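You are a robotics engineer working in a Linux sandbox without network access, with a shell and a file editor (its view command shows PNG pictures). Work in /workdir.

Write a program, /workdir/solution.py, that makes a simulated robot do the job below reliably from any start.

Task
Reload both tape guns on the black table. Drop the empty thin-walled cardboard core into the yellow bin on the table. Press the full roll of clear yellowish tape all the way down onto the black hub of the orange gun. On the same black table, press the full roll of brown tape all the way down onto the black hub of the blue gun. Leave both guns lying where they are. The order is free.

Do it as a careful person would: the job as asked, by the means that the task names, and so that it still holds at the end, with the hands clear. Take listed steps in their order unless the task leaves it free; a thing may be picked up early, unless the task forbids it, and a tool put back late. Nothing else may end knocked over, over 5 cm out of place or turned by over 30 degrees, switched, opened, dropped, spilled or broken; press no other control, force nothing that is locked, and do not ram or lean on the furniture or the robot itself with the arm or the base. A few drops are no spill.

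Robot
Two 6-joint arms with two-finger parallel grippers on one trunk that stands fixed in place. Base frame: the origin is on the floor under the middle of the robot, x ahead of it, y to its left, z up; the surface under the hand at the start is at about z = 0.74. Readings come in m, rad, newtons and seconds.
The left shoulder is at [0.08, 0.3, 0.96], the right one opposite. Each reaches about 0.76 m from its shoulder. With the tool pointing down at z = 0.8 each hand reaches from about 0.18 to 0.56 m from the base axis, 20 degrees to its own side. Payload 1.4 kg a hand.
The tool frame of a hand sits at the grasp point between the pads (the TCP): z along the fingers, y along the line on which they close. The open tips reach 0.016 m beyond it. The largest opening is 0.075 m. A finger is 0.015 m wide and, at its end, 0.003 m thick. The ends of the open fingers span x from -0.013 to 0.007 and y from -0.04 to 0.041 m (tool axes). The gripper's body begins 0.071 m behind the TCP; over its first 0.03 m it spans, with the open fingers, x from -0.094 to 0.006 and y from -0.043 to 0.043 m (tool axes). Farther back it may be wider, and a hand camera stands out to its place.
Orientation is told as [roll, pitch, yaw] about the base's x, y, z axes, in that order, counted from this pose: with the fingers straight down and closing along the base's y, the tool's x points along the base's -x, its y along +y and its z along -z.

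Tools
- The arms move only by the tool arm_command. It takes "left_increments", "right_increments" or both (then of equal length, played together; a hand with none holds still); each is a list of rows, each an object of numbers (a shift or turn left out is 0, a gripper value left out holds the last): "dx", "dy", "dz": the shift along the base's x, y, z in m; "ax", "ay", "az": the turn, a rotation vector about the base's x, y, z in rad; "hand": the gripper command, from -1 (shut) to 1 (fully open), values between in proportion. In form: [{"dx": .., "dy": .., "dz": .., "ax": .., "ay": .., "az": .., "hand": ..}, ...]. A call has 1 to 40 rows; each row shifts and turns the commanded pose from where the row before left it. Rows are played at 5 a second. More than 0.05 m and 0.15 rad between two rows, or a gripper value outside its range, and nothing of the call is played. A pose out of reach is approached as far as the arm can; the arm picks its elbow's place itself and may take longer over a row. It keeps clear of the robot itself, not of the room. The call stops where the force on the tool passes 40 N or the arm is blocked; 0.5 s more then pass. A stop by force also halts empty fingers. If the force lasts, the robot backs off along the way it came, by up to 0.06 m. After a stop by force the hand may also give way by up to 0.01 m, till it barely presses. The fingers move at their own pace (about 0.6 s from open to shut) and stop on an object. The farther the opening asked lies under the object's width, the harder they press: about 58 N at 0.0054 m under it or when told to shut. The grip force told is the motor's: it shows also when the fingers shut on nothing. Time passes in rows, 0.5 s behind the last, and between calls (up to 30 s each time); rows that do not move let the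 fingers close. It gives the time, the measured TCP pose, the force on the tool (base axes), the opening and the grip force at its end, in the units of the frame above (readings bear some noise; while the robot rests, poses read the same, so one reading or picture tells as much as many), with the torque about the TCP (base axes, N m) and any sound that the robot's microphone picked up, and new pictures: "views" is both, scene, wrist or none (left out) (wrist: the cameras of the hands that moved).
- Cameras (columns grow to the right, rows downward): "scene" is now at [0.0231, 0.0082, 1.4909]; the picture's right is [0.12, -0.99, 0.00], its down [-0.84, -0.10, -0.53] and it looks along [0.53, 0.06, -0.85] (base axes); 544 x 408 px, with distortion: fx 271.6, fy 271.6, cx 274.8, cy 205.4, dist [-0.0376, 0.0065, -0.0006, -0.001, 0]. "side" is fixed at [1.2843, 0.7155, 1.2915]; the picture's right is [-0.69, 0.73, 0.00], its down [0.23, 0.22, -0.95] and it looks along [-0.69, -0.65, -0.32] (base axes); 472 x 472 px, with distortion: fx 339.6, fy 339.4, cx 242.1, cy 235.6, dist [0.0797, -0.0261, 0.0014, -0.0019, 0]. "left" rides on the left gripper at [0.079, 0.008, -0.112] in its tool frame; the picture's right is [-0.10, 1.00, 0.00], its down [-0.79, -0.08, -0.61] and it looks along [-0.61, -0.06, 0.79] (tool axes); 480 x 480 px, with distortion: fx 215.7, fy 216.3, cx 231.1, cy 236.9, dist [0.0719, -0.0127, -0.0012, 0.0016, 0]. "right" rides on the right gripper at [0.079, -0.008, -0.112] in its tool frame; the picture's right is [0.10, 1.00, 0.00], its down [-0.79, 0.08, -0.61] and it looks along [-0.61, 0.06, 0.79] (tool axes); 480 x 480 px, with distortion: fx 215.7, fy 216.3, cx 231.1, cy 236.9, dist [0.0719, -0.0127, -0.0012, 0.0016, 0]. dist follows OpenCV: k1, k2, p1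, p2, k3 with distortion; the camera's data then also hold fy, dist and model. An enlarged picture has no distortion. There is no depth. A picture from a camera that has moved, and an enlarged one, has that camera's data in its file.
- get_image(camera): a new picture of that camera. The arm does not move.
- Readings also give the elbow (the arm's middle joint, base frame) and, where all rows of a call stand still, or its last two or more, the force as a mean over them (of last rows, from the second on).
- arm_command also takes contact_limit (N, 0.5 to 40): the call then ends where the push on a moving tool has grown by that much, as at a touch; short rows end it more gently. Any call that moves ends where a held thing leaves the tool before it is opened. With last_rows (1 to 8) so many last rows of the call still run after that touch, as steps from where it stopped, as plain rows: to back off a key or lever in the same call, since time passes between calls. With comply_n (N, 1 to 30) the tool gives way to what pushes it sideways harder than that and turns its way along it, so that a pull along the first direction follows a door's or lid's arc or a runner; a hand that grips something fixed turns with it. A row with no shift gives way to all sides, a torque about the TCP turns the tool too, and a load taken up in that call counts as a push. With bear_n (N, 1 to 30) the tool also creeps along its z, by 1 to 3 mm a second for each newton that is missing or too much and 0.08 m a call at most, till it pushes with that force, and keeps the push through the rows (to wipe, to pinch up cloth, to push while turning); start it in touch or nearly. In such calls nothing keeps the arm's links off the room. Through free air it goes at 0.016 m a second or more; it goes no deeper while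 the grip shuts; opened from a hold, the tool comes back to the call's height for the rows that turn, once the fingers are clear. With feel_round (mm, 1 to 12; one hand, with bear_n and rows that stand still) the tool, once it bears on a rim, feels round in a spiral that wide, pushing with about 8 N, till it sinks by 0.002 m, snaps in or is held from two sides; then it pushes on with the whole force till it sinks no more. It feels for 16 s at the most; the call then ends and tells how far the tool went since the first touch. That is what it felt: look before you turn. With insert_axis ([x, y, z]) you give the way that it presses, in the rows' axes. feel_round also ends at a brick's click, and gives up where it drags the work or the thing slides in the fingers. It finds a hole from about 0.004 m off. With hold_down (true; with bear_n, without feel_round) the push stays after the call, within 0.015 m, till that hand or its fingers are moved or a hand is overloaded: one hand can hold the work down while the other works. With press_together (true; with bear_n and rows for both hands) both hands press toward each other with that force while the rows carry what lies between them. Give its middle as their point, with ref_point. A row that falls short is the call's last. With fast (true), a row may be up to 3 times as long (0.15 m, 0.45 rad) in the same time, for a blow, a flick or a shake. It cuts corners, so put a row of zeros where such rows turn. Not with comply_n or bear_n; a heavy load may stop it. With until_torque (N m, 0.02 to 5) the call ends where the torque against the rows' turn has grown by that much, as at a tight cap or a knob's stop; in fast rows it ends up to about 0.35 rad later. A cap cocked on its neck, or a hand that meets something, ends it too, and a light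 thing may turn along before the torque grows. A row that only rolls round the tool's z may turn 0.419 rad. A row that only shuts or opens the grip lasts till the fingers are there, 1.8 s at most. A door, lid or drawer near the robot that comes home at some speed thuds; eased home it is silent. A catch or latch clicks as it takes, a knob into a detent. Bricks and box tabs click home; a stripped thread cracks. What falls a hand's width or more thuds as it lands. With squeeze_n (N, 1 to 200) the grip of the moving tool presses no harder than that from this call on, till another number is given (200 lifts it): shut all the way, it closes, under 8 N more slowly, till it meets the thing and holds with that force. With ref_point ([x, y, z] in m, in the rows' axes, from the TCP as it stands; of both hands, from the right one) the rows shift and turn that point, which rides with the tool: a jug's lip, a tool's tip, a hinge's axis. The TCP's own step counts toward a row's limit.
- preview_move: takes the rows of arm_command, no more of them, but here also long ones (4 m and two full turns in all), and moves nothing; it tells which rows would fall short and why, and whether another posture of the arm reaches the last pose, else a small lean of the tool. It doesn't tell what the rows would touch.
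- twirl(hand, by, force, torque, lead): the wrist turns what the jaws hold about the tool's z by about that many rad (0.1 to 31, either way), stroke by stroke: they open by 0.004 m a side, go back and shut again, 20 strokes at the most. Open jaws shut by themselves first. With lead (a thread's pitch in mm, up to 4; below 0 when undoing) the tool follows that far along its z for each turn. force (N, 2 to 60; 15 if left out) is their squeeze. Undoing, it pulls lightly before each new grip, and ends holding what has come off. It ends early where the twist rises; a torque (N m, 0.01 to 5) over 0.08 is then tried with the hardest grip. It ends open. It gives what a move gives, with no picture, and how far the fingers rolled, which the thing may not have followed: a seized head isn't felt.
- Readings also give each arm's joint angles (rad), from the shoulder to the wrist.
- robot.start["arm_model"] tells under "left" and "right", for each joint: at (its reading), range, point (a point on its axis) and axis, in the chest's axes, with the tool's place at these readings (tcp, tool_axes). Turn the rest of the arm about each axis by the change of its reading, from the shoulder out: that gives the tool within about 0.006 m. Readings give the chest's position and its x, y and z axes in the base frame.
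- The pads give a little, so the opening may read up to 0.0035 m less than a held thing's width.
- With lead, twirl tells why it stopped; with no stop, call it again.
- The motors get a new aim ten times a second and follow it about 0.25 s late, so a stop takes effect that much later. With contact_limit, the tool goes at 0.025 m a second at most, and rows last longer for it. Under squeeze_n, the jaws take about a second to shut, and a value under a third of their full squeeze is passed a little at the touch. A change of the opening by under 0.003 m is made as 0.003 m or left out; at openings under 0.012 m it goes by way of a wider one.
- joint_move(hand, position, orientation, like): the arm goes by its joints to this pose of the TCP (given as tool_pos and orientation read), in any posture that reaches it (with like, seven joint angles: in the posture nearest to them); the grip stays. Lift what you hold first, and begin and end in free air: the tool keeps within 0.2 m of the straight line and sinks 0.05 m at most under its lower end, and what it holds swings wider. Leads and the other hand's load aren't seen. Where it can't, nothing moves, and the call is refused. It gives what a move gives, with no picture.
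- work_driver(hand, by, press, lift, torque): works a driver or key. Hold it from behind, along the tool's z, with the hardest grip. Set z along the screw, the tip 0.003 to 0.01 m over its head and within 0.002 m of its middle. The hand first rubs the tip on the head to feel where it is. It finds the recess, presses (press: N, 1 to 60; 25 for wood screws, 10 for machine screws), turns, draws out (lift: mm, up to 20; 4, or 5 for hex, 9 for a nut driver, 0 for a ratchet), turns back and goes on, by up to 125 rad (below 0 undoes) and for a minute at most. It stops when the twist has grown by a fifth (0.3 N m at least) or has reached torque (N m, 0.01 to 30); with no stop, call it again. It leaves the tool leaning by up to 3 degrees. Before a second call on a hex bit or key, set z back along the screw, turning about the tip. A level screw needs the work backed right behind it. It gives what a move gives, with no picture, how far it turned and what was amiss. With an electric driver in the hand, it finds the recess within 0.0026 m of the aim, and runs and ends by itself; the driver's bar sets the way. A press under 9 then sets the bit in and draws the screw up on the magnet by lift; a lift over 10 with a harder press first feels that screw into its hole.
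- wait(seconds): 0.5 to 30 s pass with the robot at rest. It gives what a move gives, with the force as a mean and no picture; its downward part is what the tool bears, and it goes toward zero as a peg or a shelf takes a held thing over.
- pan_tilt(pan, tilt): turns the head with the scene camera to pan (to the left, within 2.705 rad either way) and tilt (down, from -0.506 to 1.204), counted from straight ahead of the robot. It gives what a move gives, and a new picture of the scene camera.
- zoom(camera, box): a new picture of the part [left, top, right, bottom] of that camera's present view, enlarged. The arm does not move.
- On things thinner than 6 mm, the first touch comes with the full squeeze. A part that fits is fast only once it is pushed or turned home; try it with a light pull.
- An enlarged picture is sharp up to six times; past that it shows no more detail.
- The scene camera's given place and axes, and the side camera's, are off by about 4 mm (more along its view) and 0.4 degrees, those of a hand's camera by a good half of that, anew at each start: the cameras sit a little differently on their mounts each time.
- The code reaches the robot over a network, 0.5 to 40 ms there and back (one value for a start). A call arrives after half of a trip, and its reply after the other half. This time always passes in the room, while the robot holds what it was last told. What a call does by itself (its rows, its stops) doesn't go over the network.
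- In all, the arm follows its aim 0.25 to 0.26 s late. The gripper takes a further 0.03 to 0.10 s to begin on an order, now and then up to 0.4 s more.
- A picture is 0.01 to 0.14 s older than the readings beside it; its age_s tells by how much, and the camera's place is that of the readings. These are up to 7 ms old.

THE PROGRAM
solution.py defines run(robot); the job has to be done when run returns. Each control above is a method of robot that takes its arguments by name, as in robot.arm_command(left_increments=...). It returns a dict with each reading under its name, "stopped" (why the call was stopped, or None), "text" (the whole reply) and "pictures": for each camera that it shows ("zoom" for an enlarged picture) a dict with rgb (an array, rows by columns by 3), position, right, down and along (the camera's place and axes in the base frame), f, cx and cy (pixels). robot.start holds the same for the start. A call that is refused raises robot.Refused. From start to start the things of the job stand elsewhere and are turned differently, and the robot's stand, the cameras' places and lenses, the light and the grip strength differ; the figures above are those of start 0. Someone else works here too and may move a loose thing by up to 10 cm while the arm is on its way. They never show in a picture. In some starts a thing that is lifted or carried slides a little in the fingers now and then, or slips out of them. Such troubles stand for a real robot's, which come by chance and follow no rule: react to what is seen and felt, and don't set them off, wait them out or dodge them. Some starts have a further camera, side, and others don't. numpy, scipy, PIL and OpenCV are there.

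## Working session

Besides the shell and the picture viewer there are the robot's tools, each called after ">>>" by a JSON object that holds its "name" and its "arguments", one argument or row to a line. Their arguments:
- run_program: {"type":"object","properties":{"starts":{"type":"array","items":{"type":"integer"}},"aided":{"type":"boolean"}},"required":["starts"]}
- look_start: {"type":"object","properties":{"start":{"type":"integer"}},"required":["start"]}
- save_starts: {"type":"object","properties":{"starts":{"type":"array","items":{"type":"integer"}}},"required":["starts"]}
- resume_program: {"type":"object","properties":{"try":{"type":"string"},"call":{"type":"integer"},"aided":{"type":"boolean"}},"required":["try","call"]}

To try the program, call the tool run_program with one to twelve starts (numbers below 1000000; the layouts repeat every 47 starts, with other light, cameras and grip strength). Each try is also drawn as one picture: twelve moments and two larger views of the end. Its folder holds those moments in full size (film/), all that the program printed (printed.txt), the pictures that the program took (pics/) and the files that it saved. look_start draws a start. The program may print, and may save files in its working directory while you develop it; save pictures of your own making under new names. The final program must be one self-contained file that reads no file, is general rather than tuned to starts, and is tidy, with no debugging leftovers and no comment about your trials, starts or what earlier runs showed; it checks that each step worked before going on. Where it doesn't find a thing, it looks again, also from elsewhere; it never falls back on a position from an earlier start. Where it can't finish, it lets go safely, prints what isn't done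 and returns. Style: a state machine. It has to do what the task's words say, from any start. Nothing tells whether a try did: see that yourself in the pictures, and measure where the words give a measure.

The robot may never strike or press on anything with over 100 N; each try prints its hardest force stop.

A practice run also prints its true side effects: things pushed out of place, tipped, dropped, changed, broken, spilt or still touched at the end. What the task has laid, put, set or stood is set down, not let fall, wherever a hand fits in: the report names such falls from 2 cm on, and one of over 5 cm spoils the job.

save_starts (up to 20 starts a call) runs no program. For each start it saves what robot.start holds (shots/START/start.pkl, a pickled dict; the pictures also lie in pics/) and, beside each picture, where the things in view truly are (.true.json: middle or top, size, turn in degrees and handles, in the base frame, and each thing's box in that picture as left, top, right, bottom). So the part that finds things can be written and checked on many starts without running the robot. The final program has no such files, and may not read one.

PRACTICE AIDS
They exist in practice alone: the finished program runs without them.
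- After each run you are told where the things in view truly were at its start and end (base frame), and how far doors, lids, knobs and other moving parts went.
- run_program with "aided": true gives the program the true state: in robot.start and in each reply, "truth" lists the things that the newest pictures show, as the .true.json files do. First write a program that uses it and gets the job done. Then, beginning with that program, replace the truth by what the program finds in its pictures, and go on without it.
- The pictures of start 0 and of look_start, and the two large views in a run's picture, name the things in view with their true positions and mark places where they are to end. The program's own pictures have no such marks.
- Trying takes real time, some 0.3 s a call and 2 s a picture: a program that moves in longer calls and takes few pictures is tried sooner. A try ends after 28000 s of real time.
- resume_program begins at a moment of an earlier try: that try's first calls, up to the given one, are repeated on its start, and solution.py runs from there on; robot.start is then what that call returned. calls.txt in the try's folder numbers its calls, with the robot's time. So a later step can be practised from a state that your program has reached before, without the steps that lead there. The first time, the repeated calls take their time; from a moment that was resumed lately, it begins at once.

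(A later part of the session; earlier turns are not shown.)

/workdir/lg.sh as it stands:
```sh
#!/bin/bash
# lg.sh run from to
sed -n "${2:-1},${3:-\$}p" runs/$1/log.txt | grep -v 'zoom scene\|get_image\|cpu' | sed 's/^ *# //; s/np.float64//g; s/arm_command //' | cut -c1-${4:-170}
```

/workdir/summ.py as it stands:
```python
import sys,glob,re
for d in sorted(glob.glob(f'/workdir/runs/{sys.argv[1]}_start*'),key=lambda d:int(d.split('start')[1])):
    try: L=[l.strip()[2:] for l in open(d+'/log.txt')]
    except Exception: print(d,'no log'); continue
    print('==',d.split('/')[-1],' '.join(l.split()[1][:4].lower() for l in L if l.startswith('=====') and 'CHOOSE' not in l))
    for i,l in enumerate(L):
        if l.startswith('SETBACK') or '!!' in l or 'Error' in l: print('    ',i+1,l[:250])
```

>>> {"name": "run_program", "arguments": {
  "starts": [1,2,4,6,11,14],
  "aided": true
}}

```text
start 1: the program ran to its end; ended at 253 s after 194 calls; force stops 0; side effects: none; picture: runs/012_start1/film.png
truly, at the start (base frame, m): empty tape core middle [0.279, -0.319, 0.776], turned -147.0 degrees; parts bin middle [0.704, -0.351, 0.802], turned -30.0 degrees; clear tape roll middle [0.425, -0.373, 0.776], turned -82.0 degrees; orange tape gun hub top [0.497, -0.078, 0.746], turned -90.0 degrees; brown tape stock roll middle [0.319, 0.35, 0.776], turned 164.0 degrees; clear tape end middle [0.414, -0.317, 0.776], turned to 0.0 degrees (shut 0.0, open 140.0); sixth clear tape length middle [0.471, -0.339, 0.776], turned to 0.0 degrees (shut 0.0, open 140.0); fifth clear tape length middle [0.481, -0.358, 0.776], turned to -0.0 degrees (shut 0.0, open 140.0); orange gun wiper middle [0.496, -0.196, 0.782], turned to 0.0 degrees (shut -20.0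, open 50.0); blue gun brake knob middle [0.56, 0.17, 0.823], turned to 0.0 degrees (shut 0.0, open 180.0); orange gun roller middle [0.561, -0.176, 0.782], turned to -0.0 degrees (shut 0.0, open 360.0); blue gun hub spring middle [0.578, 0.201, 0.778], slid to -0.0 (shut 0.0, open 0.004); blue gun hub middle [0.56, 0.17, 0.777], turned to -0.1 degrees (shut 0.0, open 360.0); orange gun brake knob middle [0.497, -0.078, 0.823], turned to 0.0 degrees (shut 0.0, open 180.0); orange gun tape guide middle [0.588, -0.158, 0.786], turned to -0.2 degrees (shut 0.0, open 38.0); orange gun hub middle [0.497, -0.079, 0.777], turned to -0.0 degrees (shut 0.0, open 360.0)
truly, at the end (base frame, m): empty tape core middle [0.715, -0.349, 0.78], turned 156.0 degrees; parts bin middle [0.704, -0.351, 0.802], turned -30.0 degrees; clear tape roll middle [0.498, -0.077, 0.782], turned -59.0 degrees; orange tape gun hub top [0.498, -0.078, 0.746], turned -90.0 degrees; brown tape stock roll middle [0.56, 0.165, 0.782], turned 140.0 degrees
truly, parts that move: clear tape end turns from 0 (shut) to 140 (open) degrees: 0 at the start, 0 to 0 on the way, 0 at the end; sixth clear tape length turns from 0 (shut) to 140 (open) degrees: 0 at the start, 0 to 0 on the way, 0 at the end; fifth clear tape length turns from 0 (shut) to 140 (open) degrees: -0 at the start, -0 to -0 on the way, 0 at the end; orange gun wiper turns from -20 (shut) to 50 (open) degrees: 0 at the start, 0 to 0 on the way, 0 at the end; blue gun brake knob turns from 0 (shut) to 180 (open) degrees: 0 at the start, 0 to 0 on the way, 0 at the end; orange gun roller turns from 0 (shut) to 360 (open) degrees: -0 at the start, -0 to -0 on the way, -0 at the end; blue gun hub spring slides from 0 (shut) to 4 (open)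 mm: -0 at the start, -0 to 1.8 on the way, 1.2 at the end; blue gun hub turns from 0 (shut) to 360 (open) degrees: -0.1 at the start, -0.1 to 3.5 on the way, 2.9 at the end

start 2: the program ran to its end; ended at 193 s after 151 calls; force stops 0; side effects: none; picture: runs/012_start2/film.png
truly, at the start (base frame, m): empty tape core middle [0.285, -0.122, 0.776], turned -115.0 degrees; parts bin middle [0.804, -0.381, 0.802], turned 108.0 degrees; clear tape roll middle [0.541, -0.312, 0.776], turned -131.0 degrees; orange tape gun hub top [0.447, -0.078, 0.746], turned -90.0 degrees; brown tape stock roll middle [0.391, 0.465, 0.776], turned 111.0 degrees; blue tape gun hub top [0.51, 0.17, 0.747], turned -90.0 degrees; orange gun wiper middle [0.446, -0.196, 0.782], turned to 0.0 degrees (shut -20.0, open 50.0); first clear tape length middle [0.512, -0.362, 0.776], turned to -0.0 degrees (shut 0.0, open 140.0); blue gun brake knob middle [0.51, 0.17, 0.823], turned to 0.0 degrees (shut 0.0, open 180.0); orange gun roller middle [0.511, -0.176, 0.782], turned to -0.0 degrees (shut 0.0, open 360.0); blue gun hub spring middle [0.528, 0.201, 0.778], slid to -0.0 (shut 0.0, open 0.004); blue gun hub middle [0.51, 0.17, 0.777], turned to -0.1 degrees (shut 0.0, open 360.0); orange gun tape guide middle [0.538, -0.158, 0.786], turned to -0.2 degrees (shut 0.0, open 38.0); orange gun brake knob middle [0.447, -0.078, 0.823], turned to 0.0 degrees (shut 0.0, open 180.0); orange gun hub middle [0.447, -0.079, 0.777], turned to -0.0 degrees (shut 0.0, open 360.0); orange gun hub spring middle [0.465, -0.047, 0.778], slid to -0.0 (shut 0.0, open 0.004)
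truly, at the end (base frame, m): empty tape core middle [0.798, -0.367, 0.78], turned -156.0 degrees; parts bin middle [0.804, -0.381, 0.802], turned 108.0 degrees; clear tape roll middle [0.444, -0.079, 0.782], turned -139.0 degrees; orange tape gun hub top [0.443, -0.08, 0.746], turned -89.0 degrees; brown tape stock roll middle [0.509, 0.167, 0.782], turned 76.0 degrees; blue tape gun hub top [0.509, 0.166, 0.746], turned -89.0 degrees
truly, parts that move: orange gun wiper turns from -20 (shut) to 50 (open) degrees: 0 at the start, 0 to 0 on the way, 0 at the end; first clear tape length turns from 0 (shut) to 140 (open) degrees: -0 at the start, -0.1 to -0 on the way, -0 at the end; blue gun brake knob turns from 0 (shut) to 180 (open) degrees: 0 at the start, 0 to 0 on the way, 0 at the end; orange gun roller turns from 0 (shut) to 360 (open) degrees: -0 at the start, -0 to -0 on the way, -0 at the end; blue gun hub spring slides from 0 (shut) to 4 (open) mm: -0 at the start, -0 to 1.4 on the way, 1.2 at the end; blue gun hub turns from 0 (shut) to 360 (open) degrees: -0.1 at the start, -1 to -0.1 on the way, -0.9 at the end; orange gun tape guide turns from 0 (shut) to 38 (open) degrees: -0.2 at the start, -0.2 to -0.2 on the way, -0.2 at the end; orange gun brake knob turns from 0 (shut) to 180 (open) degrees: 0 at the start, 0 to 0 on the way, 0 at the end

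start 4: the program ran to its end; ended at 227 s after 188 calls; force stops 0; side effects: none; picture: runs/012_start4/film.png
truly, at the start (base frame, m): empty tape core middle [0.315, -0.359, 0.776], turned -73.0 degrees; parts bin middle [0.795, -0.394, 0.802], turned 170.0 degrees; clear tape roll middle [0.621, -0.437, 0.776], turned -99.0 degrees; orange tape gun hub top [0.497, -0.128, 0.746], turned -90.0 degrees; brown tape stock roll middle [0.398, 0.29, 0.776], turned -11.0 degrees; blue tape gun hub top [0.56, 0.12, 0.747], turned -90.0 degrees; orange gun wiper middle [0.496, -0.246, 0.782], turned to 0.0 degrees (shut -20.0, open 50.0); orange gun roller middle [0.561, -0.226, 0.782], turned to -0.0 degrees (shut 0.0, open 360.0); orange gun brake knob middle [0.497, -0.128, 0.823], turned to 0.0 degrees (shut 0.0, open 180.0); orange gun hub middle [0.497, -0.129, 0.777], turned to -0.0 degrees (shut 0.0, open 360.0); orange gun tape guide middle [0.588, -0.208, 0.786], turned to -0.2 degrees (shut 0.0, open 38.0); blue gun brake knob middle [0.56, 0.12, 0.823], turned to 0.0 degrees (shut 0.0, open 180.0); blue gun hub spring middle [0.578, 0.151, 0.778], slid to -0.0 (shut 0.0, open 0.004); orange gun hub spring middle [0.515, -0.097, 0.778], slid to -0.0 (shut 0.0, open 0.004); blue gun hub middle [0.56, 0.12, 0.777], turned to -0.1 degrees (shut 0.0, open 360.0); orange tape gun middle [0.587, -0.166, 0.782], turned -90.0 degrees
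truly, at the end (base frame, m): empty tape core middle [0.812, -0.424, 0.78], turned -80.0 degrees; parts bin middle [0.795, -0.394, 0.802], turned 170.0 degrees; clear tape roll middle [0.498, -0.127, 0.782], turned -81.0 degrees; orange tape gun hub top [0.498, -0.128, 0.746], turned -90.0 degrees; brown tape stock roll middle [0.56, 0.116, 0.782], turned -20.0 degrees; blue tape gun hub top [0.559, 0.116, 0.746], turned -88.0 degrees
truly, parts that move: orange gun wiper turns from -20 (shut) to 50 (open) degrees: 0 at the start, 0 to 0 on the way, 0 at the end; orange gun roller turns from 0 (shut) to 360 (open) degrees: -0 at the start, -0 to -0 on the way, -0 at the end; orange gun brake knob turns from 0 (shut) to 180 (open) degrees: 0 at the start, 0 to 0 on the way, 0 at the end; orange gun hub turns from 0 (shut) to 360 (open) degrees: -0 at the start, -6.1 to 0.7 on the way, -6.1 at the end; orange gun tape guide turns from 0 (shut) to 38 (open) degrees: -0.2 at the start, -0.2 to -0.2 on the way, -0.2 at the end; blue gun brake knob turns from 0 (shut) to 180 (open) degrees: 0 at the start, 0 to 0 on the way, 0 at the end; blue gun hub spring slides from 0 (shut) to 4 (open) mm: -0 at the start, -0 to 3.1 on the way, 2 at the end; orange gun hub spring slides from 0 (shut) to 4 (open) mm: -0 at the start, -0 to 2.5 on the way, 1.6 at the end

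start 6: the program ran to its end; ended at 193 s after 160 calls; force stops 0; side effects: none; picture: runs/012_start6/film.png
truly, at the start (base frame, m): empty tape core middle [0.368, -0.288, 0.776], turned -113.0 degrees; parts bin middle [0.769, -0.384, 0.802], turned 102.0 degrees; clear tape roll middle [0.524, -0.491, 0.776], turned 168.0 degrees; orange tape gun hub top [0.497, -0.128, 0.746], turned -90.0 degrees; brown tape stock roll middle [0.338, 0.238, 0.776], turned -115.0 degrees; blue tape gun hub top [0.56, 0.12, 0.747], turned -90.0 degrees; orange gun wiper middle [0.496, -0.246, 0.782], turned to 0.0 degrees (shut -20.0, open 50.0); orange gun roller middle [0.561, -0.226, 0.782], turned to -0.0 degrees (shut 0.0, open 360.0); orange gun brake knob middle [0.497, -0.128, 0.823], turned to 0.0 degrees (shut 0.0, open 180.0); orange gun hub middle [0.497, -0.129, 0.777], turned to -0.0 degrees (shut 0.0, open 360.0); first clear tape length middle [0.467, -0.489, 0.776], turned to -0.0 degrees (shut 0.0, open 140.0); orange gun tape guide middle [0.588, -0.208, 0.786], turned to -0.2 degrees (shut 0.0, open 38.0); second clear tape length middle [0.47, -0.511, 0.776], turned to -0.0 degrees (shut 0.0, open 140.0); blue gun brake knob middle [0.56, 0.12, 0.823], turned to 0.0 degrees (shut 0.0, open 180.0); orange gun hub spring middle [0.515, -0.097, 0.778], slid to -0.0 (shut 0.0, open 0.004); blue gun hub spring middle [0.578, 0.151, 0.778], slid to -0.0 (shut 0.0, open 0.004)
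truly, at the end (base frame, m): empty tape core middle [0.773, -0.388, 0.78], turned -120.0 degrees; parts bin middle [0.769, -0.384, 0.802], turned 102.0 degrees; clear tape roll middle [0.497, -0.128, 0.782], turned -176.0 degrees; orange tape gun hub top [0.497, -0.128, 0.746], turned -90.0 degrees; brown tape stock roll middle [0.561, 0.117, 0.782], turned -108.0 degrees
truly, parts that move: orange gun wiper turns from -20 (shut) to 50 (open) degrees: 0 at the start, 0 to 0 on the way, 0 at the end; orange gun roller turns from 0 (shut) to 360 (open) degrees: -0 at the start, -0 to -0 on the way, -0 at the end; orange gun brake knob turns from 0 (shut) to 180 (open) degrees: 0 at the start, 0 to 0 on the way, 0 at the end; orange gun hub turns from 0 (shut) to 360 (open) degrees: -0 at the start, -3.9 to 0.1 on the way, -3.7 at the end; first clear tape length turns from 0 (shut) to 140 (open) degrees: -0 at the start, -0.1 to -0 on the way, -0 at the end; orange gun tape guide turns from 0 (shut) to 38 (open) degrees: -0.2 at the start, -0.2 to -0.2 on the way, -0.2 at the end; second clear tape length turns from 0 (shut) to 140 (open) degrees: -0 at the start, -0.1 to -0 on the way, 0 at the end; blue gun brake knob turns from 0 (shut) to 180 (open) degrees: 0 at the start, 0 to 0 on the way, 0 at the end

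start 11: the program ran to its end; ended at 358 s after 262 calls; force stops 0; side effects: none; picture: runs/012_start11/film.png
truly, at the start (base frame, m): empty tape core middle [0.34, -0.213, 0.776], turned -38.0 degrees; parts bin middle [0.558, -0.705, 0.802], turned -87.0 degrees; clear tape roll middle [0.243, -0.364, 0.776], turned 5.0 degrees; orange tape gun hub top [0.473, -0.23, 0.746], turned -135.0 degrees; brown tape stock roll middle [0.672, 0.178, 0.776], turned 43.0 degrees; blue tape gun hub top [0.693, -0.099, 0.747], turned -135.0 degrees; orange gun wiper middle [0.389, -0.313, 0.782], turned to 0.0 degrees (shut -20.0, open 50.0); orange gun brake knob middle [0.473, -0.23, 0.823], turned to 0.0 degrees (shut 0.0, open 180.0); orange gun roller middle [0.449, -0.344, 0.782], turned to -0.0 degrees (shut 0.0, open 360.0); orange gun tape guide middle [0.481, -0.351, 0.786], turned to -0.2 degrees (shut 0.0, open 38.0); orange gun hub middle [0.472, -0.23, 0.777], turned to -0.0 degrees (shut 0.0, open 360.0); first clear tape length middle [0.298, -0.349, 0.776], turned to -0.0 degrees (shut 0.0, open 140.0); second clear tape length middle [0.288, -0.329, 0.776], turned to -0.0 degrees (shut 0.0, open 140.0); orange gun hub spring middle [0.507, -0.221, 0.778], slid to -0.0 (shut 0.0, open 0.004); orange tape gun middle [0.51, -0.32, 0.782], turned -135.0 degrees; blue gun wiper middle [0.608, -0.182, 0.782], turned to -0.0 degrees (shut -20.0, open 50.0)
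truly, at the end (base frame, m): empty tape core middle [0.54, -0.711, 0.78], turned -81.0 degrees; parts bin middle [0.558, -0.705, 0.802], turned -87.0 degrees; clear tape roll middle [0.473, -0.23, 0.782], turned 22.0 degrees; orange tape gun hub top [0.472, -0.23, 0.746], turned -135.0 degrees; brown tape stock roll middle [0.636, 0.042, 0.776], turned 1.0 degrees; blue tape gun hub top [0.693, -0.099, 0.747], turned -135.0 degrees; orange gun wiper middle [0.388, -0.313, 0.782], turned to 0.0 degrees (shut -20.0, open 50.0)
truly, parts that move: orange gun wiper turns from -20 (shut) to 50 (open) degrees: 0 at the start, 0 to 0 on the way, 0 at the end; orange gun brake knob turns from 0 (shut) to 180 (open) degrees: 0 at the start, 0 to 0 on the way, 0 at the end; orange gun roller turns from 0 (shut) to 360 (open) degrees: -0 at the start, -0 to -0 on the way, -0 at the end; orange gun tape guide turns from 0 (shut) to 38 (open) degrees: -0.2 at the start, -0.2 to -0.2 on the way, -0.2 at the end; orange gun hub turns from 0 (shut) to 360 (open) degrees: -0 at the start, -0 to 7 on the way, 6.7 at the end; first clear tape length turns from 0 (shut) to 140 (open) degrees: -0 at the start, -0.1 to -0 on the way, -0 at the end; second clear tape length turns from 0 (shut) to 140 (open) degrees: -0 at the start, -0 to -0 on the way, 0 at the end; orange gun hub spring slides from 0 (shut) to 4 (open) mm: -0 at the start, -0 to 2.4 on the way, 1.6 at the end
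Not done: the brown roll is not pressed home on the blue gun.

start 14: the program ran to its end; ended at 506 s after 393 calls; force stops 0; side effects: none; picture: runs/012_start14/film.png
truly, at the start (base frame, m): empty tape core middle [0.223, -0.12, 0.776], turned 60.0 degrees; parts bin middle [0.588, -0.674, 0.802], turned -68.0 degrees; clear tape roll middle [0.234, -0.517, 0.776], turned 79.0 degrees; orange tape gun hub top [0.473, -0.23, 0.746], turned -135.0 degrees; brown tape stock roll middle [0.639, 0.024, 0.776], turned -10.0 degrees; blue tape gun hub top [0.693, -0.099, 0.747], turned -135.0 degrees; orange gun wiper middle [0.389, -0.313, 0.782], turned to 0.0 degrees (shut -20.0, open 50.0); orange gun brake knob middle [0.473, -0.23, 0.823], turned to 0.0 degrees (shut 0.0, open 180.0); orange gun roller middle [0.449, -0.344, 0.782], turned to -0.0 degrees (shut 0.0, open 360.0); orange gun tape guide middle [0.481, -0.351, 0.786], turned to -0.2 degrees (shut 0.0, open 38.0); orange gun hub middle [0.472, -0.23, 0.777], turned to -0.0 degrees (shut 0.0, open 360.0); orange gun hub spring middle [0.507, -0.221, 0.778], slid to -0.0 (shut 0.0, open 0.004); orange tape gun middle [0.51, -0.32, 0.782], turned -135.0 degrees; blue gun wiper middle [0.608, -0.182, 0.782], turned to -0.0 degrees (shut -20.0, open 50.0); blue gun roller middle [0.669, -0.214, 0.782], turned to 1.9 degrees (shut 0.0, open 360.0); blue gun tape guide middle [0.701, -0.22, 0.786], turned to -0.2 degrees (shut 0.0, open 38.0)
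truly, at the end (base frame, m): empty tape core middle [0.56, -0.682, 0.78], turned -51.0 degrees; parts bin middle [0.588, -0.674, 0.802], turned -69.0 degrees; clear tape roll middle [0.473, -0.23, 0.782], turned 82.0 degrees; orange tape gun hub top [0.472, -0.23, 0.746], turned -135.0 degrees; brown tape stock roll middle [0.639, 0.024, 0.776], turned -10.0 degrees; blue tape gun hub top [0.693, -0.099, 0.747], turned -135.0 degrees
truly, parts that move: orange gun wiper turns from -20 (shut) to 50 (open) degrees: 0 at the start, 0 to 0 on the way, -0 at the end; orange gun brake knob turns from 0 (shut) to 180 (open) degrees: 0 at the start, 0 to 0 on the way, 0 at the end; orange gun roller turns from 0 (shut) to 360 (open) degrees: -0 at the start, -0 to -0 on the way, -0 at the end; orange gun tape guide turns from 0 (shut) to 38 (open) degrees: -0.2 at the start, -0.2 to -0.2 on the way, -0.2 at the end; orange gun hub turns from 0 (shut) to 360 (open) degrees: -0 at the start, -0 to 2.5 on the way, 2.3 at the end; orange gun hub spring slides from 0 (shut) to 4 (open) mm: -0 at the start, -0 to 3 on the way, 2.2 at the end; blue gun wiper turns from -20 (shut) to 50 (open) degrees: -0 at the start, -0 to -0 on the way, -0 at the end; blue gun roller turns from 0 (shut) to 360 (open) degrees: 1.9 at the start, 1.9 to 1.9 on the way, 1.9 at the end
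Not done: the brown roll is not pressed home on the blue gun.
```

```bash
cd /workdir; python3 summ.py 012; grep -h "core patch\|new paint" runs/012_*/log.txt
```

```text
== 012_start1 surv appr gras drop surv appr gras alig moun surv pres surv appr gras reco surv appr gras alig reco surv appr gras alig moun surv pres surv
     204 105 arm_command l n5 t138.8 pos[0.3291, 0.3906, 0.8485] gap 0.0000 F[0.2, -0.8, -0.4] !! stopped in row 5 (left hand): the held thing left the tool; the commanded pose is now the measured one []
     206 SETBACK the left arm stopped: stopped in row 5 (left hand): the held thing left the tool; the commanded pose is now the measured one
     248 126 arm_command l n20 t167.2 pos[0.3176, 0.389, 0.8895] gap 0.0000 F[0.1, 0.0, -2.4] !! stopped in row 3 (left hand): the held thing left the tool; the commanded pose is now the measured one []
     250 SETBACK the left arm stopped: stopped in row 3 (left hand): the held thing left the tool; the commanded pose is now the measured one
== 012_start2 surv appr gras drop surv appr gras alig moun surv pres surv appr gras alig moun surv pres surv
== 012_start4 surv appr gras drop surv appr gras reco surv appr gras alig moun surv pres surv appr gras alig moun surv pres surv
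     89 47 arm_command r n5 t63.8 pos[0.5802, -0.4696, 0.8567] gap 0.0000 F[0.0, 0.0, -0.9] !! stopped in row 5 (right hand): the held thing left the tool; the commanded pose is now the measured one []
     91 SETBACK the right arm stopped: stopped in row 5 (right hand): the held thing left the tool; the commanded pose is now the measured one
== 012_start6 surv appr gras drop surv appr gras alig moun surv pres surv appr gras alig moun surv pres surv
== 012_start11 surv appr gras drop surv appr gras alig reco stan surv appr gras alig moun surv pres surv appr gras stan surv appr reco surv appr reco surv appr reco surv appr reco surv appr reco surv
     137 SETBACK the roll can't be lined up with the hub
     375 SETBACK the brown tube isn't where it was
     405 SETBACK the brown tube isn't where it was
     435 SETBACK the brown tube isn't where it was
     465 SETBACK the brown tube isn't where it was
     495 SETBACK the brown tube isn't where it was
== 012_start14 surv appr gras drop surv appr gras alig reco stan surv appr gras alig reco stan surv appr gras alig reco stan surv appr gras alig reco stan surv appr gras alig moun surv pres surv appr reco surv appr reco surv appr reco surv appr reco surv appr reco surv appr reco surv
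     136 SETBACK the roll can't be lined up with the hub
     233 SETBACK the head camera doesn't see the held clear roll
     338 SETBACK the roll can't be lined up with the hub
     442 SETBACK the roll can't be lined up with the hub
     617 SETBACK the brown tube isn't where it was
     647 SETBACK the brown tube isn't where it was
     677 SETBACK the brown tube isn't where it was
     707 SETBACK the brown tube isn't where it was
     737 SETBACK the brown tube isn't where it was
     767 SETBACK the brown tube isn't where it was
      # new paint yellow 0 3774
      # core patch 4321
      # new paint orange 0 1284
      # new paint blue 0 310
      # new paint yellow 0 3393
      # core patch 4634
      # new paint orange 0 987
      # new paint orange 0 970
      # new paint yellow 0 3975
      # core patch 3165
      # new paint orange 0 1134
      # new paint orange 0 1128
      # new paint orange 0 1155
      # new paint orange 0 1160
      # new paint orange 0 1159
      # new paint yellow 0 3082
      # core patch 3746
      # new paint orange 0 1044
      # new paint blue 0 372
      # new paint yellow 0 4143
      # core patch 4230
      # new paint orange 0 1136
      # new paint blue 0 347
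      # new paint yellow 0 2687
      # core patch 5171
      # new paint orange 0 1256
      # new paint blue 0 292
```

```bash
cd /workdir; ./lg.sh 012_start11 80 150; echo; ./lg.sh 012_start11 300 410
```

```text
43 r n5 t59.0 pos[0.2761, -0.3294, 0.8088] gap 0.0456 F[2.2, 0.3, 1.6]
bias [-0.9  3.1  4. ] [-0.9  1.6  0. ] 0.633
miss [-1.8  2.4  4.1] [ 1.7 -3.3 -3.5 -8.4  2.3  5.7]
===== GRASP clear
45 r n4 t60.9 pos[0.2756, -0.3294, 0.8085] gap 0.0210 F[0.5, -0.9, 0.8]
   TRUE clear [0.242, -0.362, 0.776] t0 yNone
46 r n5 t62.4 pos[0.2684, -0.3284, 0.8494] gap 0.0210 F[0.6, -0.4, -4.5]
   TRUE clear [0.234, -0.361, 0.818] t2 yNone
load [ -0.2 -43.5  -4.5] [-20.3  -1.3 -53.6] depth 22.665 0.578
===== ALIGN clear
48 r n19 t67.3 pos[0.4953, -0.1914, 0.9429] gap 0.0201 F[1.3, -0.6, -2.0]
   TRUE clear [0.472, -0.233, 0.899] t1 yNone
new paint orange 0 987
load [  4.1 -43.8   3.6] [-21.1  -1.2 -53.3] depth 13.531 0.489
align [  2.7  -5.1 118.1] [-0.3 -0.7] 0.8
52 r n2 t69.0 pos[0.4924, -0.1854, 0.9459] gap 0.0201 F[-10.8, -4.4, -7.3]
   TRUE clear [0.468, -0.227, 0.903] t1 yNone
   TRUE clear [0.469, -0.227, 0.903] t1 yNone
align [ -2.7   1.6 122.6] [ 0.7 -0.1] 0.767
54 r n3 t70.2 pos[0.4954, -0.1846, 0.9362] gap 0.0201 F[1.2, 0.0, -2.4]
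   TRUE clear [0.472, -0.226, 0.893] t0 yNone
align [  0.5   3.  113.6] [ 0.1 -0.4] 0.811
56 r n3 t71.5 pos[0.4935, -0.1857, 0.9137] gap 0.0198 F[-1.7, -1.7, -3.0]
   TRUE clear [0.471, -0.228, 0.866] t1 yNone
align [-26.4  15.3 118.1] [ 1.3 -1.5] 0.578
58 r n5 t73.2 pos[0.5145, -0.1953, 0.8964] gap 0.0198 F[0.2, 1.3, 2.3]
   TRUE clear [0.492, -0.236, 0.849] t0 yNone
align [20.7 -7.4 69.5] [ 0.1 -0.1] 0.756
60 r n4 t74.7 pos[0.5038, -0.1934, 0.8967] gap 0.0198 F[5.5, 1.7, -0.7]
   TRUE clear [0.482, -0.237, 0.85] t1 yNone
align [10.5 -8.3 69.9] [0.2 0.3] 0.778
62 r n4 t76.1 pos[0.4832, -0.1868, 0.9104] gap 0.0198 F[0.4, 0.2, -5.5]
   TRUE clear [0.458, -0.231, 0.864] t3 yNone
align [-14.5  -2.4  84.7] [2.9 0.8] 0.778
64 r n2 t77.1 pos[0.495, -0.1841, 0.9167] gap 0.0198 F[4.9, 1.7, -2.9]
   TRUE clear [0.473, -0.227, 0.869] t1 yNone
align [ 2.7  1.9 89.6] [-1.  -0.1] 0.767
66 r n2 t78.2 pos[0.4931, -0.1863, 0.9147] gap 0.0198 F[-2.3, 0.2, -4.1]
   TRUE clear [0.47, -0.228, 0.868] t0 yNone
align [-2.5  1.6 89.5] [ 0.  -0.1] 0.778
68 r n2 t79.2 pos[0.4963, -0.1872, 0.9148] gap 0.0198 F[-0.7, 0.1, -1.8]
   TRUE clear [0.474, -0.228, 0.868] t1 yNone
SETBACK the roll can't be lined up with the hub
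PRINT align: the roll can't be lined up with the hub
===== RECOVER clear
69 r n5 t80.8 pos[0.4963, -0.188, 0.9591] gap 0.0198 F[-5.4, -2.1, -6.0]
   TRUE clear [0.474, -0.229, 0.912] t0 yNone
===== STAND clear
70 r n18 t85.0 pos[0.2746, -0.3339, 0.8601] gap 0.0198 F[-0.1, 0.1, -1.4]
   TRUE clear [0.24, -0.364, 0.813] t2 yNone
71 r n2 t85.9 pos[0.2763, -0.3352, 0.8576] gap 0.0198 F[-2.3, 0.5, -3.6]
   TRUE clear [0.242, -0.366, 0.811] t2 yNone
72 r n3 t87.0 pos[0.2815, -0.335, 0.8516] gap 0.0198 F[0.6, 1.2, -1.6]
   TRUE clear [0.248, -0.366, 0.804] t2 yNone
73 r n3 t88.1 pos[0.2802, -0.3355, 0.8424] gap 0.0198 F[0.1, 0.9, -0.8]

errand brown left pitch 40 side -1 yaw 10 cost 1.629 table [0.6 0.1 0.8]
===== APPROACH brown
153 l n29 t186.1 pos[0.6605, 0.2246, 0.8921] gap 0.0441 F[7.8, -0.5, 1.5]
bias [-3.8  1.3  4.4] [-2.1 -1.   0. ] 1.0
155 l n5 t187.8 pos[0.6559, 0.2246, 0.8504] gap 0.0441 F[4.0, -1.0, 1.0]
bias [0.7 1.5 0.1] [-2.1 -1.1  0. ] 0.911
157 l n4 t189.3 pos[0.6599, 0.223, 0.8234] gap 0.0441 F[5.5, -1.4, 1.4]
158 l n2 t190.2 pos[0.6574, 0.2246, 0.8143] gap 0.0441 F[-1.4, -0.1, 1.6]
bias [ 0.5  1.7 -0.3] [-2.1 -1.   0. ] 0.7
miss [0.7 3.  0.8] [-0.7  2.6 -8.2  2.8 25.2  7.3]
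===== GRASP brown
160 l n4 t192.1 pos[0.6578, 0.225, 0.8143] gap 0.0183 F[-5.0, 1.2, 1.4]
   TRUE brown [0.668, 0.176, 0.777] t1 yNone
161 l n5 t193.6 pos[0.6383, 0.2283, 0.823] gap 0.0183 F[-3.7, 0.7, -4.8]
   TRUE brown [0.644, 0.181, 0.782] t6 yNone
load [ -4.5 -45.    1.3] [-37.   -0.4 -43.8] depth 18.973 0.511
===== STAND brown
163 l n9 t196.3 pos[0.6159, 0.1133, 0.8245] gap 0.0177 F[6.4, -1.8, -3.2]
   TRUE brown [0.602, 0.073, 0.781] t4 yNone
164 l n4 t197.6 pos[0.629, 0.106, 0.8436] gap 0.0177 F[-0.6, 0.9, -4.5]
   TRUE brown [0.618, 0.063, 0.799] t5 yNone
165 l n3 t198.7 pos[0.6319, 0.1046, 0.8429] gap 0.0177 F[5.0, -1.4, -3.4]
   TRUE brown [0.622, 0.062, 0.799] t5 yNone
166 l n3 t199.9 pos[0.6319, 0.1046, 0.838] gap 0.0177 F[1.9, -0.9, -2.3]
   TRUE brown [0.622, 0.062, 0.794] t6 yNone
167 l n3 t201.0 pos[0.6337, 0.1038, 0.8365] gap 0.0177 F[-1.7, 0.7, -1.0]
   TRUE brown [0.625, 0.061, 0.793] t6 yNone
168 l n3 t202.1 pos[0.6344, 0.1032, 0.826] gap 0.0177 F[0.8, 0.8, -0.8]
   TRUE brown [0.625, 0.06, 0.782] t6 yNone
169 l n3 t203.3 pos[0.6387, 0.1012, 0.8262] gap 0.0177 F[0.3, -0.1, 1.8]
   TRUE brown [0.63, 0.058, 0.783] t8 yNone
170 l n3 t204.4 pos[0.6421, 0.0982, 0.8262] gap 0.0177 F[3.2, -0.6, 2.7]
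   TRUE brown [0.634, 0.054, 0.785] t9 yNone
171 l n3 t205.5 pos[0.6459, 0.0958, 0.8263] gap 0.0177 F[2.3, -0.9, 4.7]
   TRUE brown [0.639, 0.05, 0.786] t10 yNone
172 l n3 t206.7 pos[0.6495, 0.0936, 0.8264] gap 0.0177 F[-1.3, 1.3, 6.1]
   TRUE brown [0.643, 0.048, 0.787] t12 yNone
173 l n3 t207.8 pos[0.65, 0.0941, 0.8276] gap 0.0177 F[4.1, -0.8, 1.6]
174 l n4 t209.3 pos[0.6501, 0.0942, 0.8276] gap 0.0435 F[3.7, -1.5, 0.1]
   TRUE brown [0.636, 0.042, 0.776] t0 yNone
175 l n6 t211.0 pos[0.6481, 0.0956, 0.8738] gap 0.0435 F[-1.2, 0.4, -2.5]
===== SURVEY brown
176 l n31 t217.8 pos[0.0934, 0.5613, 0.973] gap 0.0435 F[1.4, 2.9, 1.4]
177 pan_tilt {'pan': 0.0, 'tilt': 0.95}
world {'brown': ([639.3, 42.7, 811.8], (0.0)), 'clear': ([476.3, -229.2, 818.2], (0.0))} {'orange': [476.0, -229.5], 'blue': [698.0, -99.0]} ([0.556, -0.707], 4)
===== CHOOSE brown
182 pan_tilt {'pan': -0.1408940459134338, 'tilt': 0.95}
errand brown right pitch 55 side 1 yaw 30 cost 3.685 hub None
===== APPROACH brown
184 r n37 t231.0 pos[0.6549, 0.0024, 0.8974] gap 0.0441 F[-2.4, -1.8, 1.5]
bias [-1.4  2.7 -4.9] [-1.5  0.4  0. ] 1.0
186 r n6 t232.9 pos[0.654, 0.001, 0.8445] gap 0.0441 F[-0.1, -0.5, 1.1]
bias [0.3 0.6 0.5] [-1.5  0.4  0. ] 1.0
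188 r n5 t234.5 pos[0.6545, 0.0011, 0.8018] gap 0.0441 F[-5.0, -3.2, 1.2]
189 r n2 t235.7 pos[0.656, 0.0018, 0.8043] gap 0.0441 F[3.6, 2.1, -0.6]
bias [17.9 -3.9  2.5] [ 2.  -0.8 -0. ] 0.533
SETBACK the brown tube isn't where it was
PRINT approach: the brown tube isn't where it was
===== RECOVER brown
191 r n2 t237.0 pos[0.6561, 0.0034, 0.8066] gap 0.0441 F[-5.4, -1.5, 1.1]
192 r n6 t238.7 pos[0.6538, 0.0036, 0.8535] gap 0.0441 F[0.3, -0.6, -2.3]
===== SURVEY brown
193 r n37 t246.7 pos[0.0913, -0.5558, 0.9766] gap 0.0441 F[0.3, -2.4, 1.0]
194 pan_tilt {'pan': 0.0, 'tilt': 0.95}
world {'brown': ([639.8, 42.8, 811.2], (0.1)), 'clear': ([476.2, -229.1, 818.4], (0.1))} {'orange': [476.0, -229.5], 'blue': [698.5, -99.0]} ([0.555, -0.702], 4)
===== CHOOSE brown
199 pan_tilt {'pan': -0.14079451921849104, 'tilt': 0.95}
errand brown right pitch 55 side 1 yaw 30 cost 3.687 hub None
===== APPROACH brown
201 r n35 t259.2 pos[0.6577, -0.0012, 0.8947] gap 0.0441 F[6.3, 3.2, 1.1]
bias [-1.9  3.  -3.6] [-1.5  0.5  0. ] 1.0
203 r n6 t261.0 pos[0.6542, 0.001, 0.8439] gap 0.0441 F[-7.7, -4.8, 1.2]
bias [ 0.1  0.7 -0.2] [-1.6  0.4  0. ] 1.0
205 r n5 t262.9 pos[0.6538, 0.0041, 0.8066] gap 0.0441 F[4.8, 1.3, 0.1]
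bias [-5.2 66.2  3.1] [ 0.3 -1.2 -0. ] 0.844
SETBACK the brown tube isn't where it was
PRINT approach: the brown tube isn't where it was
===== RECOVER brown
207 r n2 t264.1 pos[0.6541, 0.0038, 0.8066] gap 0.0441 F[-0.1, 0.0, -0.2]
208 r n6 t265.8 pos[0.6526, 0.003, 0.8531] gap 0.0441 F[-1.3, -1.0, -2.8]
```

```bash
cd /workdir; ./lg.sh 012_start14 80 140; ./lg.sh 012_start14 200 240;  ./lg.sh 012_start14 590 620; ls runs/012_start14/pics | head -80
```

```text
43 r n5 t62.1 pos[0.2742, -0.4874, 0.8125] gap 0.0456 F[-0.1, 0.4, 1.9]
bias [-0.3  3.   3.1] [0.6 0.2 0. ] 0.667
miss [-0.5  3.6  3.3] [ 0.9 -0.2 -4.5  1.5  6.7  7.2]
===== GRASP clear
45 r n4 t64.0 pos[0.2737, -0.4875, 0.8121] gap 0.0207 F[-0.2, 1.0, 2.2]
   TRUE clear [0.235, -0.515, 0.776] t0 yNone
46 r n5 t65.5 pos[0.2655, -0.4783, 0.8487] gap 0.0207 F[0.0, -0.2, -6.2]
   TRUE clear [0.225, -0.504, 0.812] t3 yNone
load [ -2.9 -45.2   0.4] [-24.3  -0.5 -51.9] depth 18.74 0.711
===== ALIGN clear
48 r n23 t70.9 pos[0.484, -0.1858, 0.9451] gap 0.0207 F[3.0, 1.9, -2.9]
   TRUE clear [0.47, -0.232, 0.908] t2 yNone
new paint orange 0 1134
load [ -4.  -46.4   2. ] [-24.2  -0.8 -51.9] depth 18.005 0.633
align [  3.5  -6.8 121.1] [ 1.6 -0.1] 0.6
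52 r n2 t72.6 pos[0.4772, -0.1797, 0.937] gap 0.0207 F[4.1, 0.9, -2.7]
   TRUE clear [0.463, -0.227, 0.9] t2 yNone
align [ -8.9   2.1 120.5] [ 1.9 -0.1] 0.633
54 r n3 t74.0 pos[0.4833, -0.1802, 0.9302] gap 0.0207 F[4.6, 1.4, -3.0]
   TRUE clear [0.47, -0.226, 0.893] t0 yNone
align [ -1.6   3.7 114.7] [-0.2 -0.6] 0.622
56 r n3 t75.4 pos[0.4847, -0.1819, 0.9169] gap 0.0207 F[0.6, 1.1, -3.1]
   TRUE clear [0.472, -0.228, 0.88] t1 yNone
align [ -0.7   3.3 103.3] [-0.9 -0.8] 0.578
58 r n3 t76.8 pos[0.4861, -0.1838, 0.9019] gap 0.0207 F[-0.2, 1.1, -1.8]
   TRUE clear [0.473, -0.229, 0.866] t1 yNone
align [ 3.3 -0.1 85.4] [-1. -0.] 0.633
60 r n2 t78.0 pos[0.4835, -0.1843, 0.8972] gap 0.0207 F[-2.5, -0.9, -3.3]
   TRUE clear [0.47, -0.23, 0.861] t1 yNone
align [-8.3  3.  90.2] [ 0.9 -0.6] 0.567
62 r n2 t79.5 pos[0.4892, -0.1866, 0.9004] gap 0.0207 F[1.2, 0.9, -3.7]
   TRUE clear [0.476, -0.232, 0.864] t1 yNone
align [ -7.8   4.3 101.3] [ 0.7 -0.8] 0.544
64 r n3 t81.1 pos[0.4977, -0.189, 0.8875] gap 0.0207 F[-0.7, 0.2, -1.5]
   TRUE clear [0.485, -0.235, 0.852] t2 yNone
align [15.7 -7.1 72.4] [-1.4  1.3] 0.656
66 r n3 t82.5 pos[0.4864, -0.1882, 0.888] gap 0.0207 F[4.7, 2.3, -5.2]
   TRUE clear [0.472, -0.236, 0.852] t2 yNone
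align [-0.5 -6.6 74.8] [0.9 0.7] 0.611
68 r n2 t83.8 pos[0.4835, -0.1837, 0.8959] gap 0.0207 F[3.1, -0.2, -5.0]
   TRUE clear [0.47, -0.232, 0.859] t1 yNone
SETBACK the roll can't be lined up with the hub
PRINT align: the roll can't be lined up with the hub
===== RECOVER clear
69 r n5 t85.3 pos[0.4844, -0.1831, 0.9446] gap 0.0207 F[1.0, -0.7, -6.2]
   TRUE clear [0.471, -0.231, 0.908] t1 yNone
new paint orange 0 1128
load [ -4.3 -46.1   3.1] [-19.5  -0.7 -53.9] depth 16.486 0.7
align [ -0.3  -5.9 127.7] [ 1.2 -1.5] 0.722
102 r n2 t127.4 pos[0.4926, -0.184, 0.9424] gap 0.0207 F[1.4, -0.5, -1.9]
   TRUE clear [0.472, -0.229, 0.904] t0 yNone
align [-25.4  13.9 154.9] [ 2.8 -1.3] 0.522
104 r n6 t129.4 pos[0.5137, -0.1945, 0.8995] gap 0.0207 F[-0.8, 0.8, -1.2]
   TRUE clear [0.494, -0.238, 0.861] t3 yNone
align [21.1 -5.9 87.3] [-2.6 -0.3] 0.667
106 r n3 t130.8 pos[0.4974, -0.1909, 0.8981] gap 0.0204 F[7.0, 2.2, -2.8]
   TRUE clear [0.477, -0.237, 0.861] t2 yNone
align [ 5.7 -9.1 81.3] [0.6 1.6] 0.678
108 r n2 t131.9 pos[0.49, -0.1857, 0.9005] gap 0.0204 F[5.9, 1.9, -3.6]
   TRUE clear [0.47, -0.231, 0.863] t1 yNone
align [-0.6 -2.9 82.2] [0.3 0.7] 0.689
110 r n2 t133.1 pos[0.4896, -0.1838, 0.9014] gap 0.0204 F[0.3, -0.4, -4.8]
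   TRUE clear [0.469, -0.229, 0.863] t1 yNone
align [-3.8  1.2 85.6] [ 0.6 -0.3] 0.689
112 r n2 t134.3 pos[0.4922, -0.1835, 0.9099] gap 0.0204 F[1.2, 0.0, -5.1]
   TRUE clear [0.472, -0.228, 0.872] t0 yNone
align [ 0.8  1.4 92.2] [-0.2 -0.3] 0.644
114 r n2 t135.5 pos[0.4932, -0.1831, 0.9084] gap 0.0204 F[3.7, 1.5, -2.5]
   TRUE clear [0.473, -0.228, 0.87] t0 yNone
SETBACK the head camera doesn't see the held clear roll
PRINT align: the head camera doesn't see the held clear roll
===== RECOVER clear
116 r n5 t137.4 pos[0.4935, -0.1836, 0.9562] gap 0.0204 F[-3.1, -1.2, -4.8]
   TRUE clear [0.474, -0.227, 0.918] t0 yNone
===== STAND clear
117 r n21 t142.3 pos[0.2779, -0.4868, 0.8554] gap 0.0204 F[-0.1, 1.0, -1.6]
290 r n3 t337.0 pos[0.449, -0.2317, 0.8345] gap 0.0750 F[2.1, 0.7, 1.4]
291 r n6 t338.8 pos[0.4458, -0.2318, 0.8877] gap 0.0750 F[0.7, 0.1, -2.1]
===== SURVEY clear
292 r n23 t343.9 pos[0.092, -0.5577, 0.9744] gap 0.0750 F[1.7, -3.7, 1.0]
293 pan_tilt {'pan': 0.0, 'tilt': 0.95}
world {'brown': ([644.5, 23.1, 811.2], (0.1)), 'clear': ([477.1, -230.5, 818.2], (0.1))} {'orange': [477.0, -230.5], 'blue': [699.5, -100.0]} ([0.589, -0.678], 21)
===== CHOOSE clear
298 pan_tilt {'pan': -0.1419971246528641, 'tilt': 0.95}
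errand brown right pitch 55 side 1 yaw 0 cost 3.801 hub None
===== APPROACH brown
300 r n35 t356.0 pos[0.6357, -0.0201, 0.8958] gap 0.0440 F[-0.2, 0.0, 2.3]
bias [-4.1  5.5  2.6] [1.6 0.1 0. ] 1.0
302 r n5 t357.7 pos[0.6334, -0.0194, 0.8518] gap 0.0440 F[-0.1, 0.1, 2.5]
bias [ 0.5  0.8 -0.2] [1.6 0.1 0. ] 1.0
304 r n5 t359.4 pos[0.6338, -0.0163, 0.8115] gap 0.0440 F[-1.2, 0.3, 2.1]
bias [25.3  4.3  2.5] [ 1.4 -2.6  0. ] 0.5
SETBACK the brown tube isn't where it was
PRINT approach: the brown tube isn't where it was
===== RECOVER brown
306 r n2 t360.6 pos[0.6325, -0.0158, 0.8113] gap 0.0440 F[-2.0, -1.7, -0.3]
000_left.json
000_left.png
000_right.json
000_right.png
000_scene.json
000_scene.png
000_side.json
000_side.png
004_scene.json
004_scene.png
005_zoom.json
005_zoom.png
006_zoom.json
006_zoom.png
007_zoom.json
007_zoom.png
008_zoom.json
008_zoom.png
009_zoom.json
009_zoom.png
010_scene.json
010_scene.png
011_zoom.json
011_zoom.png
014_right.json
014_right.png
016_right.json
016_right.png
018_right.json
018_right.png
022_right.json
022_right.png
025_scene.json
025_scene.png
026_right.json
026_right.png
027_zoom.json
027_zoom.png
036_scene.json
036_scene.png
037_zoom.json
037_zoom.png
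038_scene.json
038_scene.png
039_zoom.json
039_zoom.png
040_zoom.json
040_zoom.png
041_zoom.json
041_zoom.png
042_zoom.json
042_zoom.png
043_scene.json
043_scene.png
044_zoom.json
044_zoom.png
046_right.json
046_right.png
048_right.json
048_right.png
051_right.json
051_right.png
054_right.json
054_right.png
057_scene.json
057_scene.png
058_right.json
058_right.png
059_zoom.json
059_zoom.png
061_zoom.json
061_zoom.png
063_zoom.json
063_zoom.png
065_zoom.json
065_zoom.png
068_zoom.json
068_zoom.png
070_zoom.json
070_zoom.png
```

```bash
cd /workdir; cat mont.py t_see.py; ls runs/012_start11/pics | grep png | tr '\n' ' '; python3 mont.py 4 v/a.png 0.8 runs/012_start11/pics/05[57]_zoom.png runs/012_start14/pics/06[135]_zoom.png  runs/012_start14/pics/10[35]_zoom.png runs/012_start14/pics/115_zoom.png
```

```text
import sys,cv2,numpy as np
def mont(files,cols,out,scale=1.0,labels=None):
    ims=[cv2.imread(f) if isinstance(f,str) else f for f in files]
    h=max(i.shape[0] for i in ims); w=max(i.shape[1] for i in ims)
    rows=(len(ims)+cols-1)//cols
    M=np.zeros((rows*h,cols*w,3),np.uint8)
    for k,i in enumerate(ims):
        i=i.copy()
        if labels: cv2.putText(i,str(labels[k]),(4,16),0,0.55,(0,255,255),1)
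        M[k//cols*h:k//cols*h+i.shape[0],k%cols*w:k%cols*w+i.shape[1]]=i
    if scale!=1: M=cv2.resize(M,None,fx=scale,fy=scale,interpolation=cv2.INTER_CUBIC if scale>1 else cv2.INTER_AREA)
    cv2.imwrite(out,M)
if __name__=='__main__':
    mont(sys.argv[4:],int(sys.argv[1]),sys.argv[2],float(sys.argv[3]),[f.split('/')[-1][:-4] for f in sys.argv[4:]])
from solution import *
from dev import loadpic
from builtins import print
import sys
np.set_printoptions(suppress=True,precision=1)
def draw(view,rim,col=(255,0,0),img=None,s=2):
    if img is None: img=cv2.resize(view.rgb.astype(np.uint8),None,fx=s,fy=s,interpolation=cv2.INTER_CUBIC)
    if rim is not None:
        for p in view.project(rim.centre+0.0402*spokes(rim.normal,36)): cv2.circle(img,(int(p[0]*s+s/2),int(p[1]*s+s/2)),1,col,-1)
    return img
if __name__=='__main__':
    c=np.array(eval(sys.argv[1])); ims=[]
    for f in sys.argv[2:]:
        v=View(loadpic(f)); r=find_rim(v,c,UP,within=0.03)
        print(f,r and (r.centre*1000,np.degrees(r.normal),r.support))
        ims.append(draw(v,r,s=1.4))
    cv2.imwrite('v/a.png',np.hstack(ims)[:,:,::-1])
000_left.png 000_right.png 000_scene.png 000_side.png 004_scene.png 005_zoom.png 006_zoom.png 007_zoom.png 008_zoom.png 009_zoom.png 010_scene.png 011_zoom.png 014_right.png 016_right.png 018_right.png 022_right.png 025_scene.png 026_right.png 027_zoom.png 036_scene.png 037_zoom.png 038_scene.png 039_zoom.png 040_zoom.png 041_zoom.png 042_zoom.png 043_scene.png 044_zoom.png 046_right.png 049_right.png 051_right.png 055_right.png 057_scene.png 058_right.png 059_zoom.png 061_zoom.png 063_zoom.png 065_zoom.png 068_zoom.png 070_zoom.png 072_zoom.png 074_zoom.png 076_zoom.png 094_scene.png 095_zoom.png 096_zoom.png 097_zoom.png 098_zoom.png 099_scene.png 100_zoom.png 102_right.png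 104_right.png 107_right.png 110_right.png 113_scene.png 114_right.png 115_zoom.png 117_zoom.png 119_zoom.png 121_zoom.png 123_zoom.png 126_zoom.png 128_zoom.png 130_zoom.png 132_zoom.png 147_scene.png 148_zoom.png 149_zoom.png 150_zoom.png 151_zoom.png 153_right.png 156_right.png 166_scene.png 167_zoom.png 168_zoom.png 169_zoom.png 170_zoom.png 171_scene.png 172_zoom.png 174_left.png 176_left.png 180_left.png 183_left.png 200_scene.png 201_zoom.png 202_zoom.png 203_zoom.png 204_zoom.png 205_scene.png 206_zoom.png 208_right.png 210_right.png 214_right.png 218_scene.png 219_zoom.png 220_zoom.png 221_zoom.png 222_zoom.png 223_scene.png 224_zoom.png 226_right.png 228_right.png 230_right.png 235_scene.png 236_zoom.png 237_zoom.png 238_zoom.png 239_zoom.png 240_scene.png 241_zoom.png 243_right.png 245_right.png 247_right.png 252_scene.png 253_zoom.png 254_zoom.png 255_zoom.png 256_zoom.png 257_scene.png 258_zoom.png 260_right.png 262_right.png 264_right.png 269_scene.png 270_zoom.png 271_zoom.png 272_zoom.png 273_zoom.png 274_scene.png 275_zoom.png 277_right.png 279_right.png 281_right.png 286_scene.png 287_zoom.png 288_zoom.png 289_zoom.png 290_zoom.png [ WARN:0@0.015] global loadsave.cpp:275 findDecoder imread_('runs/012_start11/pics/05[57]_zoom.png'): can't open/read file: check file path/integrity
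[ WARN:0@0.042] global loadsave.cpp:275 findDecoder imread_('runs/012_start14/pics/10[35]_zoom.png'): can't open/read file: check file path/integrity
[ WARN:0@0.042] global loadsave.cpp:275 findDecoder imread_('runs/012_start14/pics/115_zoom.png'): can't open/read file: check file path/integrity
Traceback (most recent call last):
  File "/workdir/mont.py", line 14, in <module>
    mont(sys.argv[4:],int(sys.argv[1]),sys.argv[2],float(sys.argv[3]),[f.split('/')[-1][:-4] for f in sys.argv[4:]])
    ~~~~^^^^^^^^^^^^^^^^^^^^^^^^^^^^^^^^^^^^^^^^^^^^^^^^^^^^^^^^^^^^^^^^^^^^^^^^^^^^^^^^^^^^^^^^^^^^^^^^^^^^^^^^^^^^
  File "/workdir/mont.py", line 4, in mont
    h=max(i.shape[0] for i in ims); w=max(i.shape[1] for i in ims)
  File "/workdir/mont.py", line 4, in <genexpr>
    h=max(i.shape[0] for i in ims); w=max(i.shape[1] for i in ims)
          ^^^^^^^
AttributeError: 'NoneType' object has no attribute 'shape'
```

```bash
cd /workdir; python3 mont.py 3 v/a.png 0.8 runs/012_start11/pics/06[35]_zoom.png runs/012_start14/pics/0{63,70}_zoom.png runs/012_start11/pics/{214,230}_right.png
```

```text
(no output)
```

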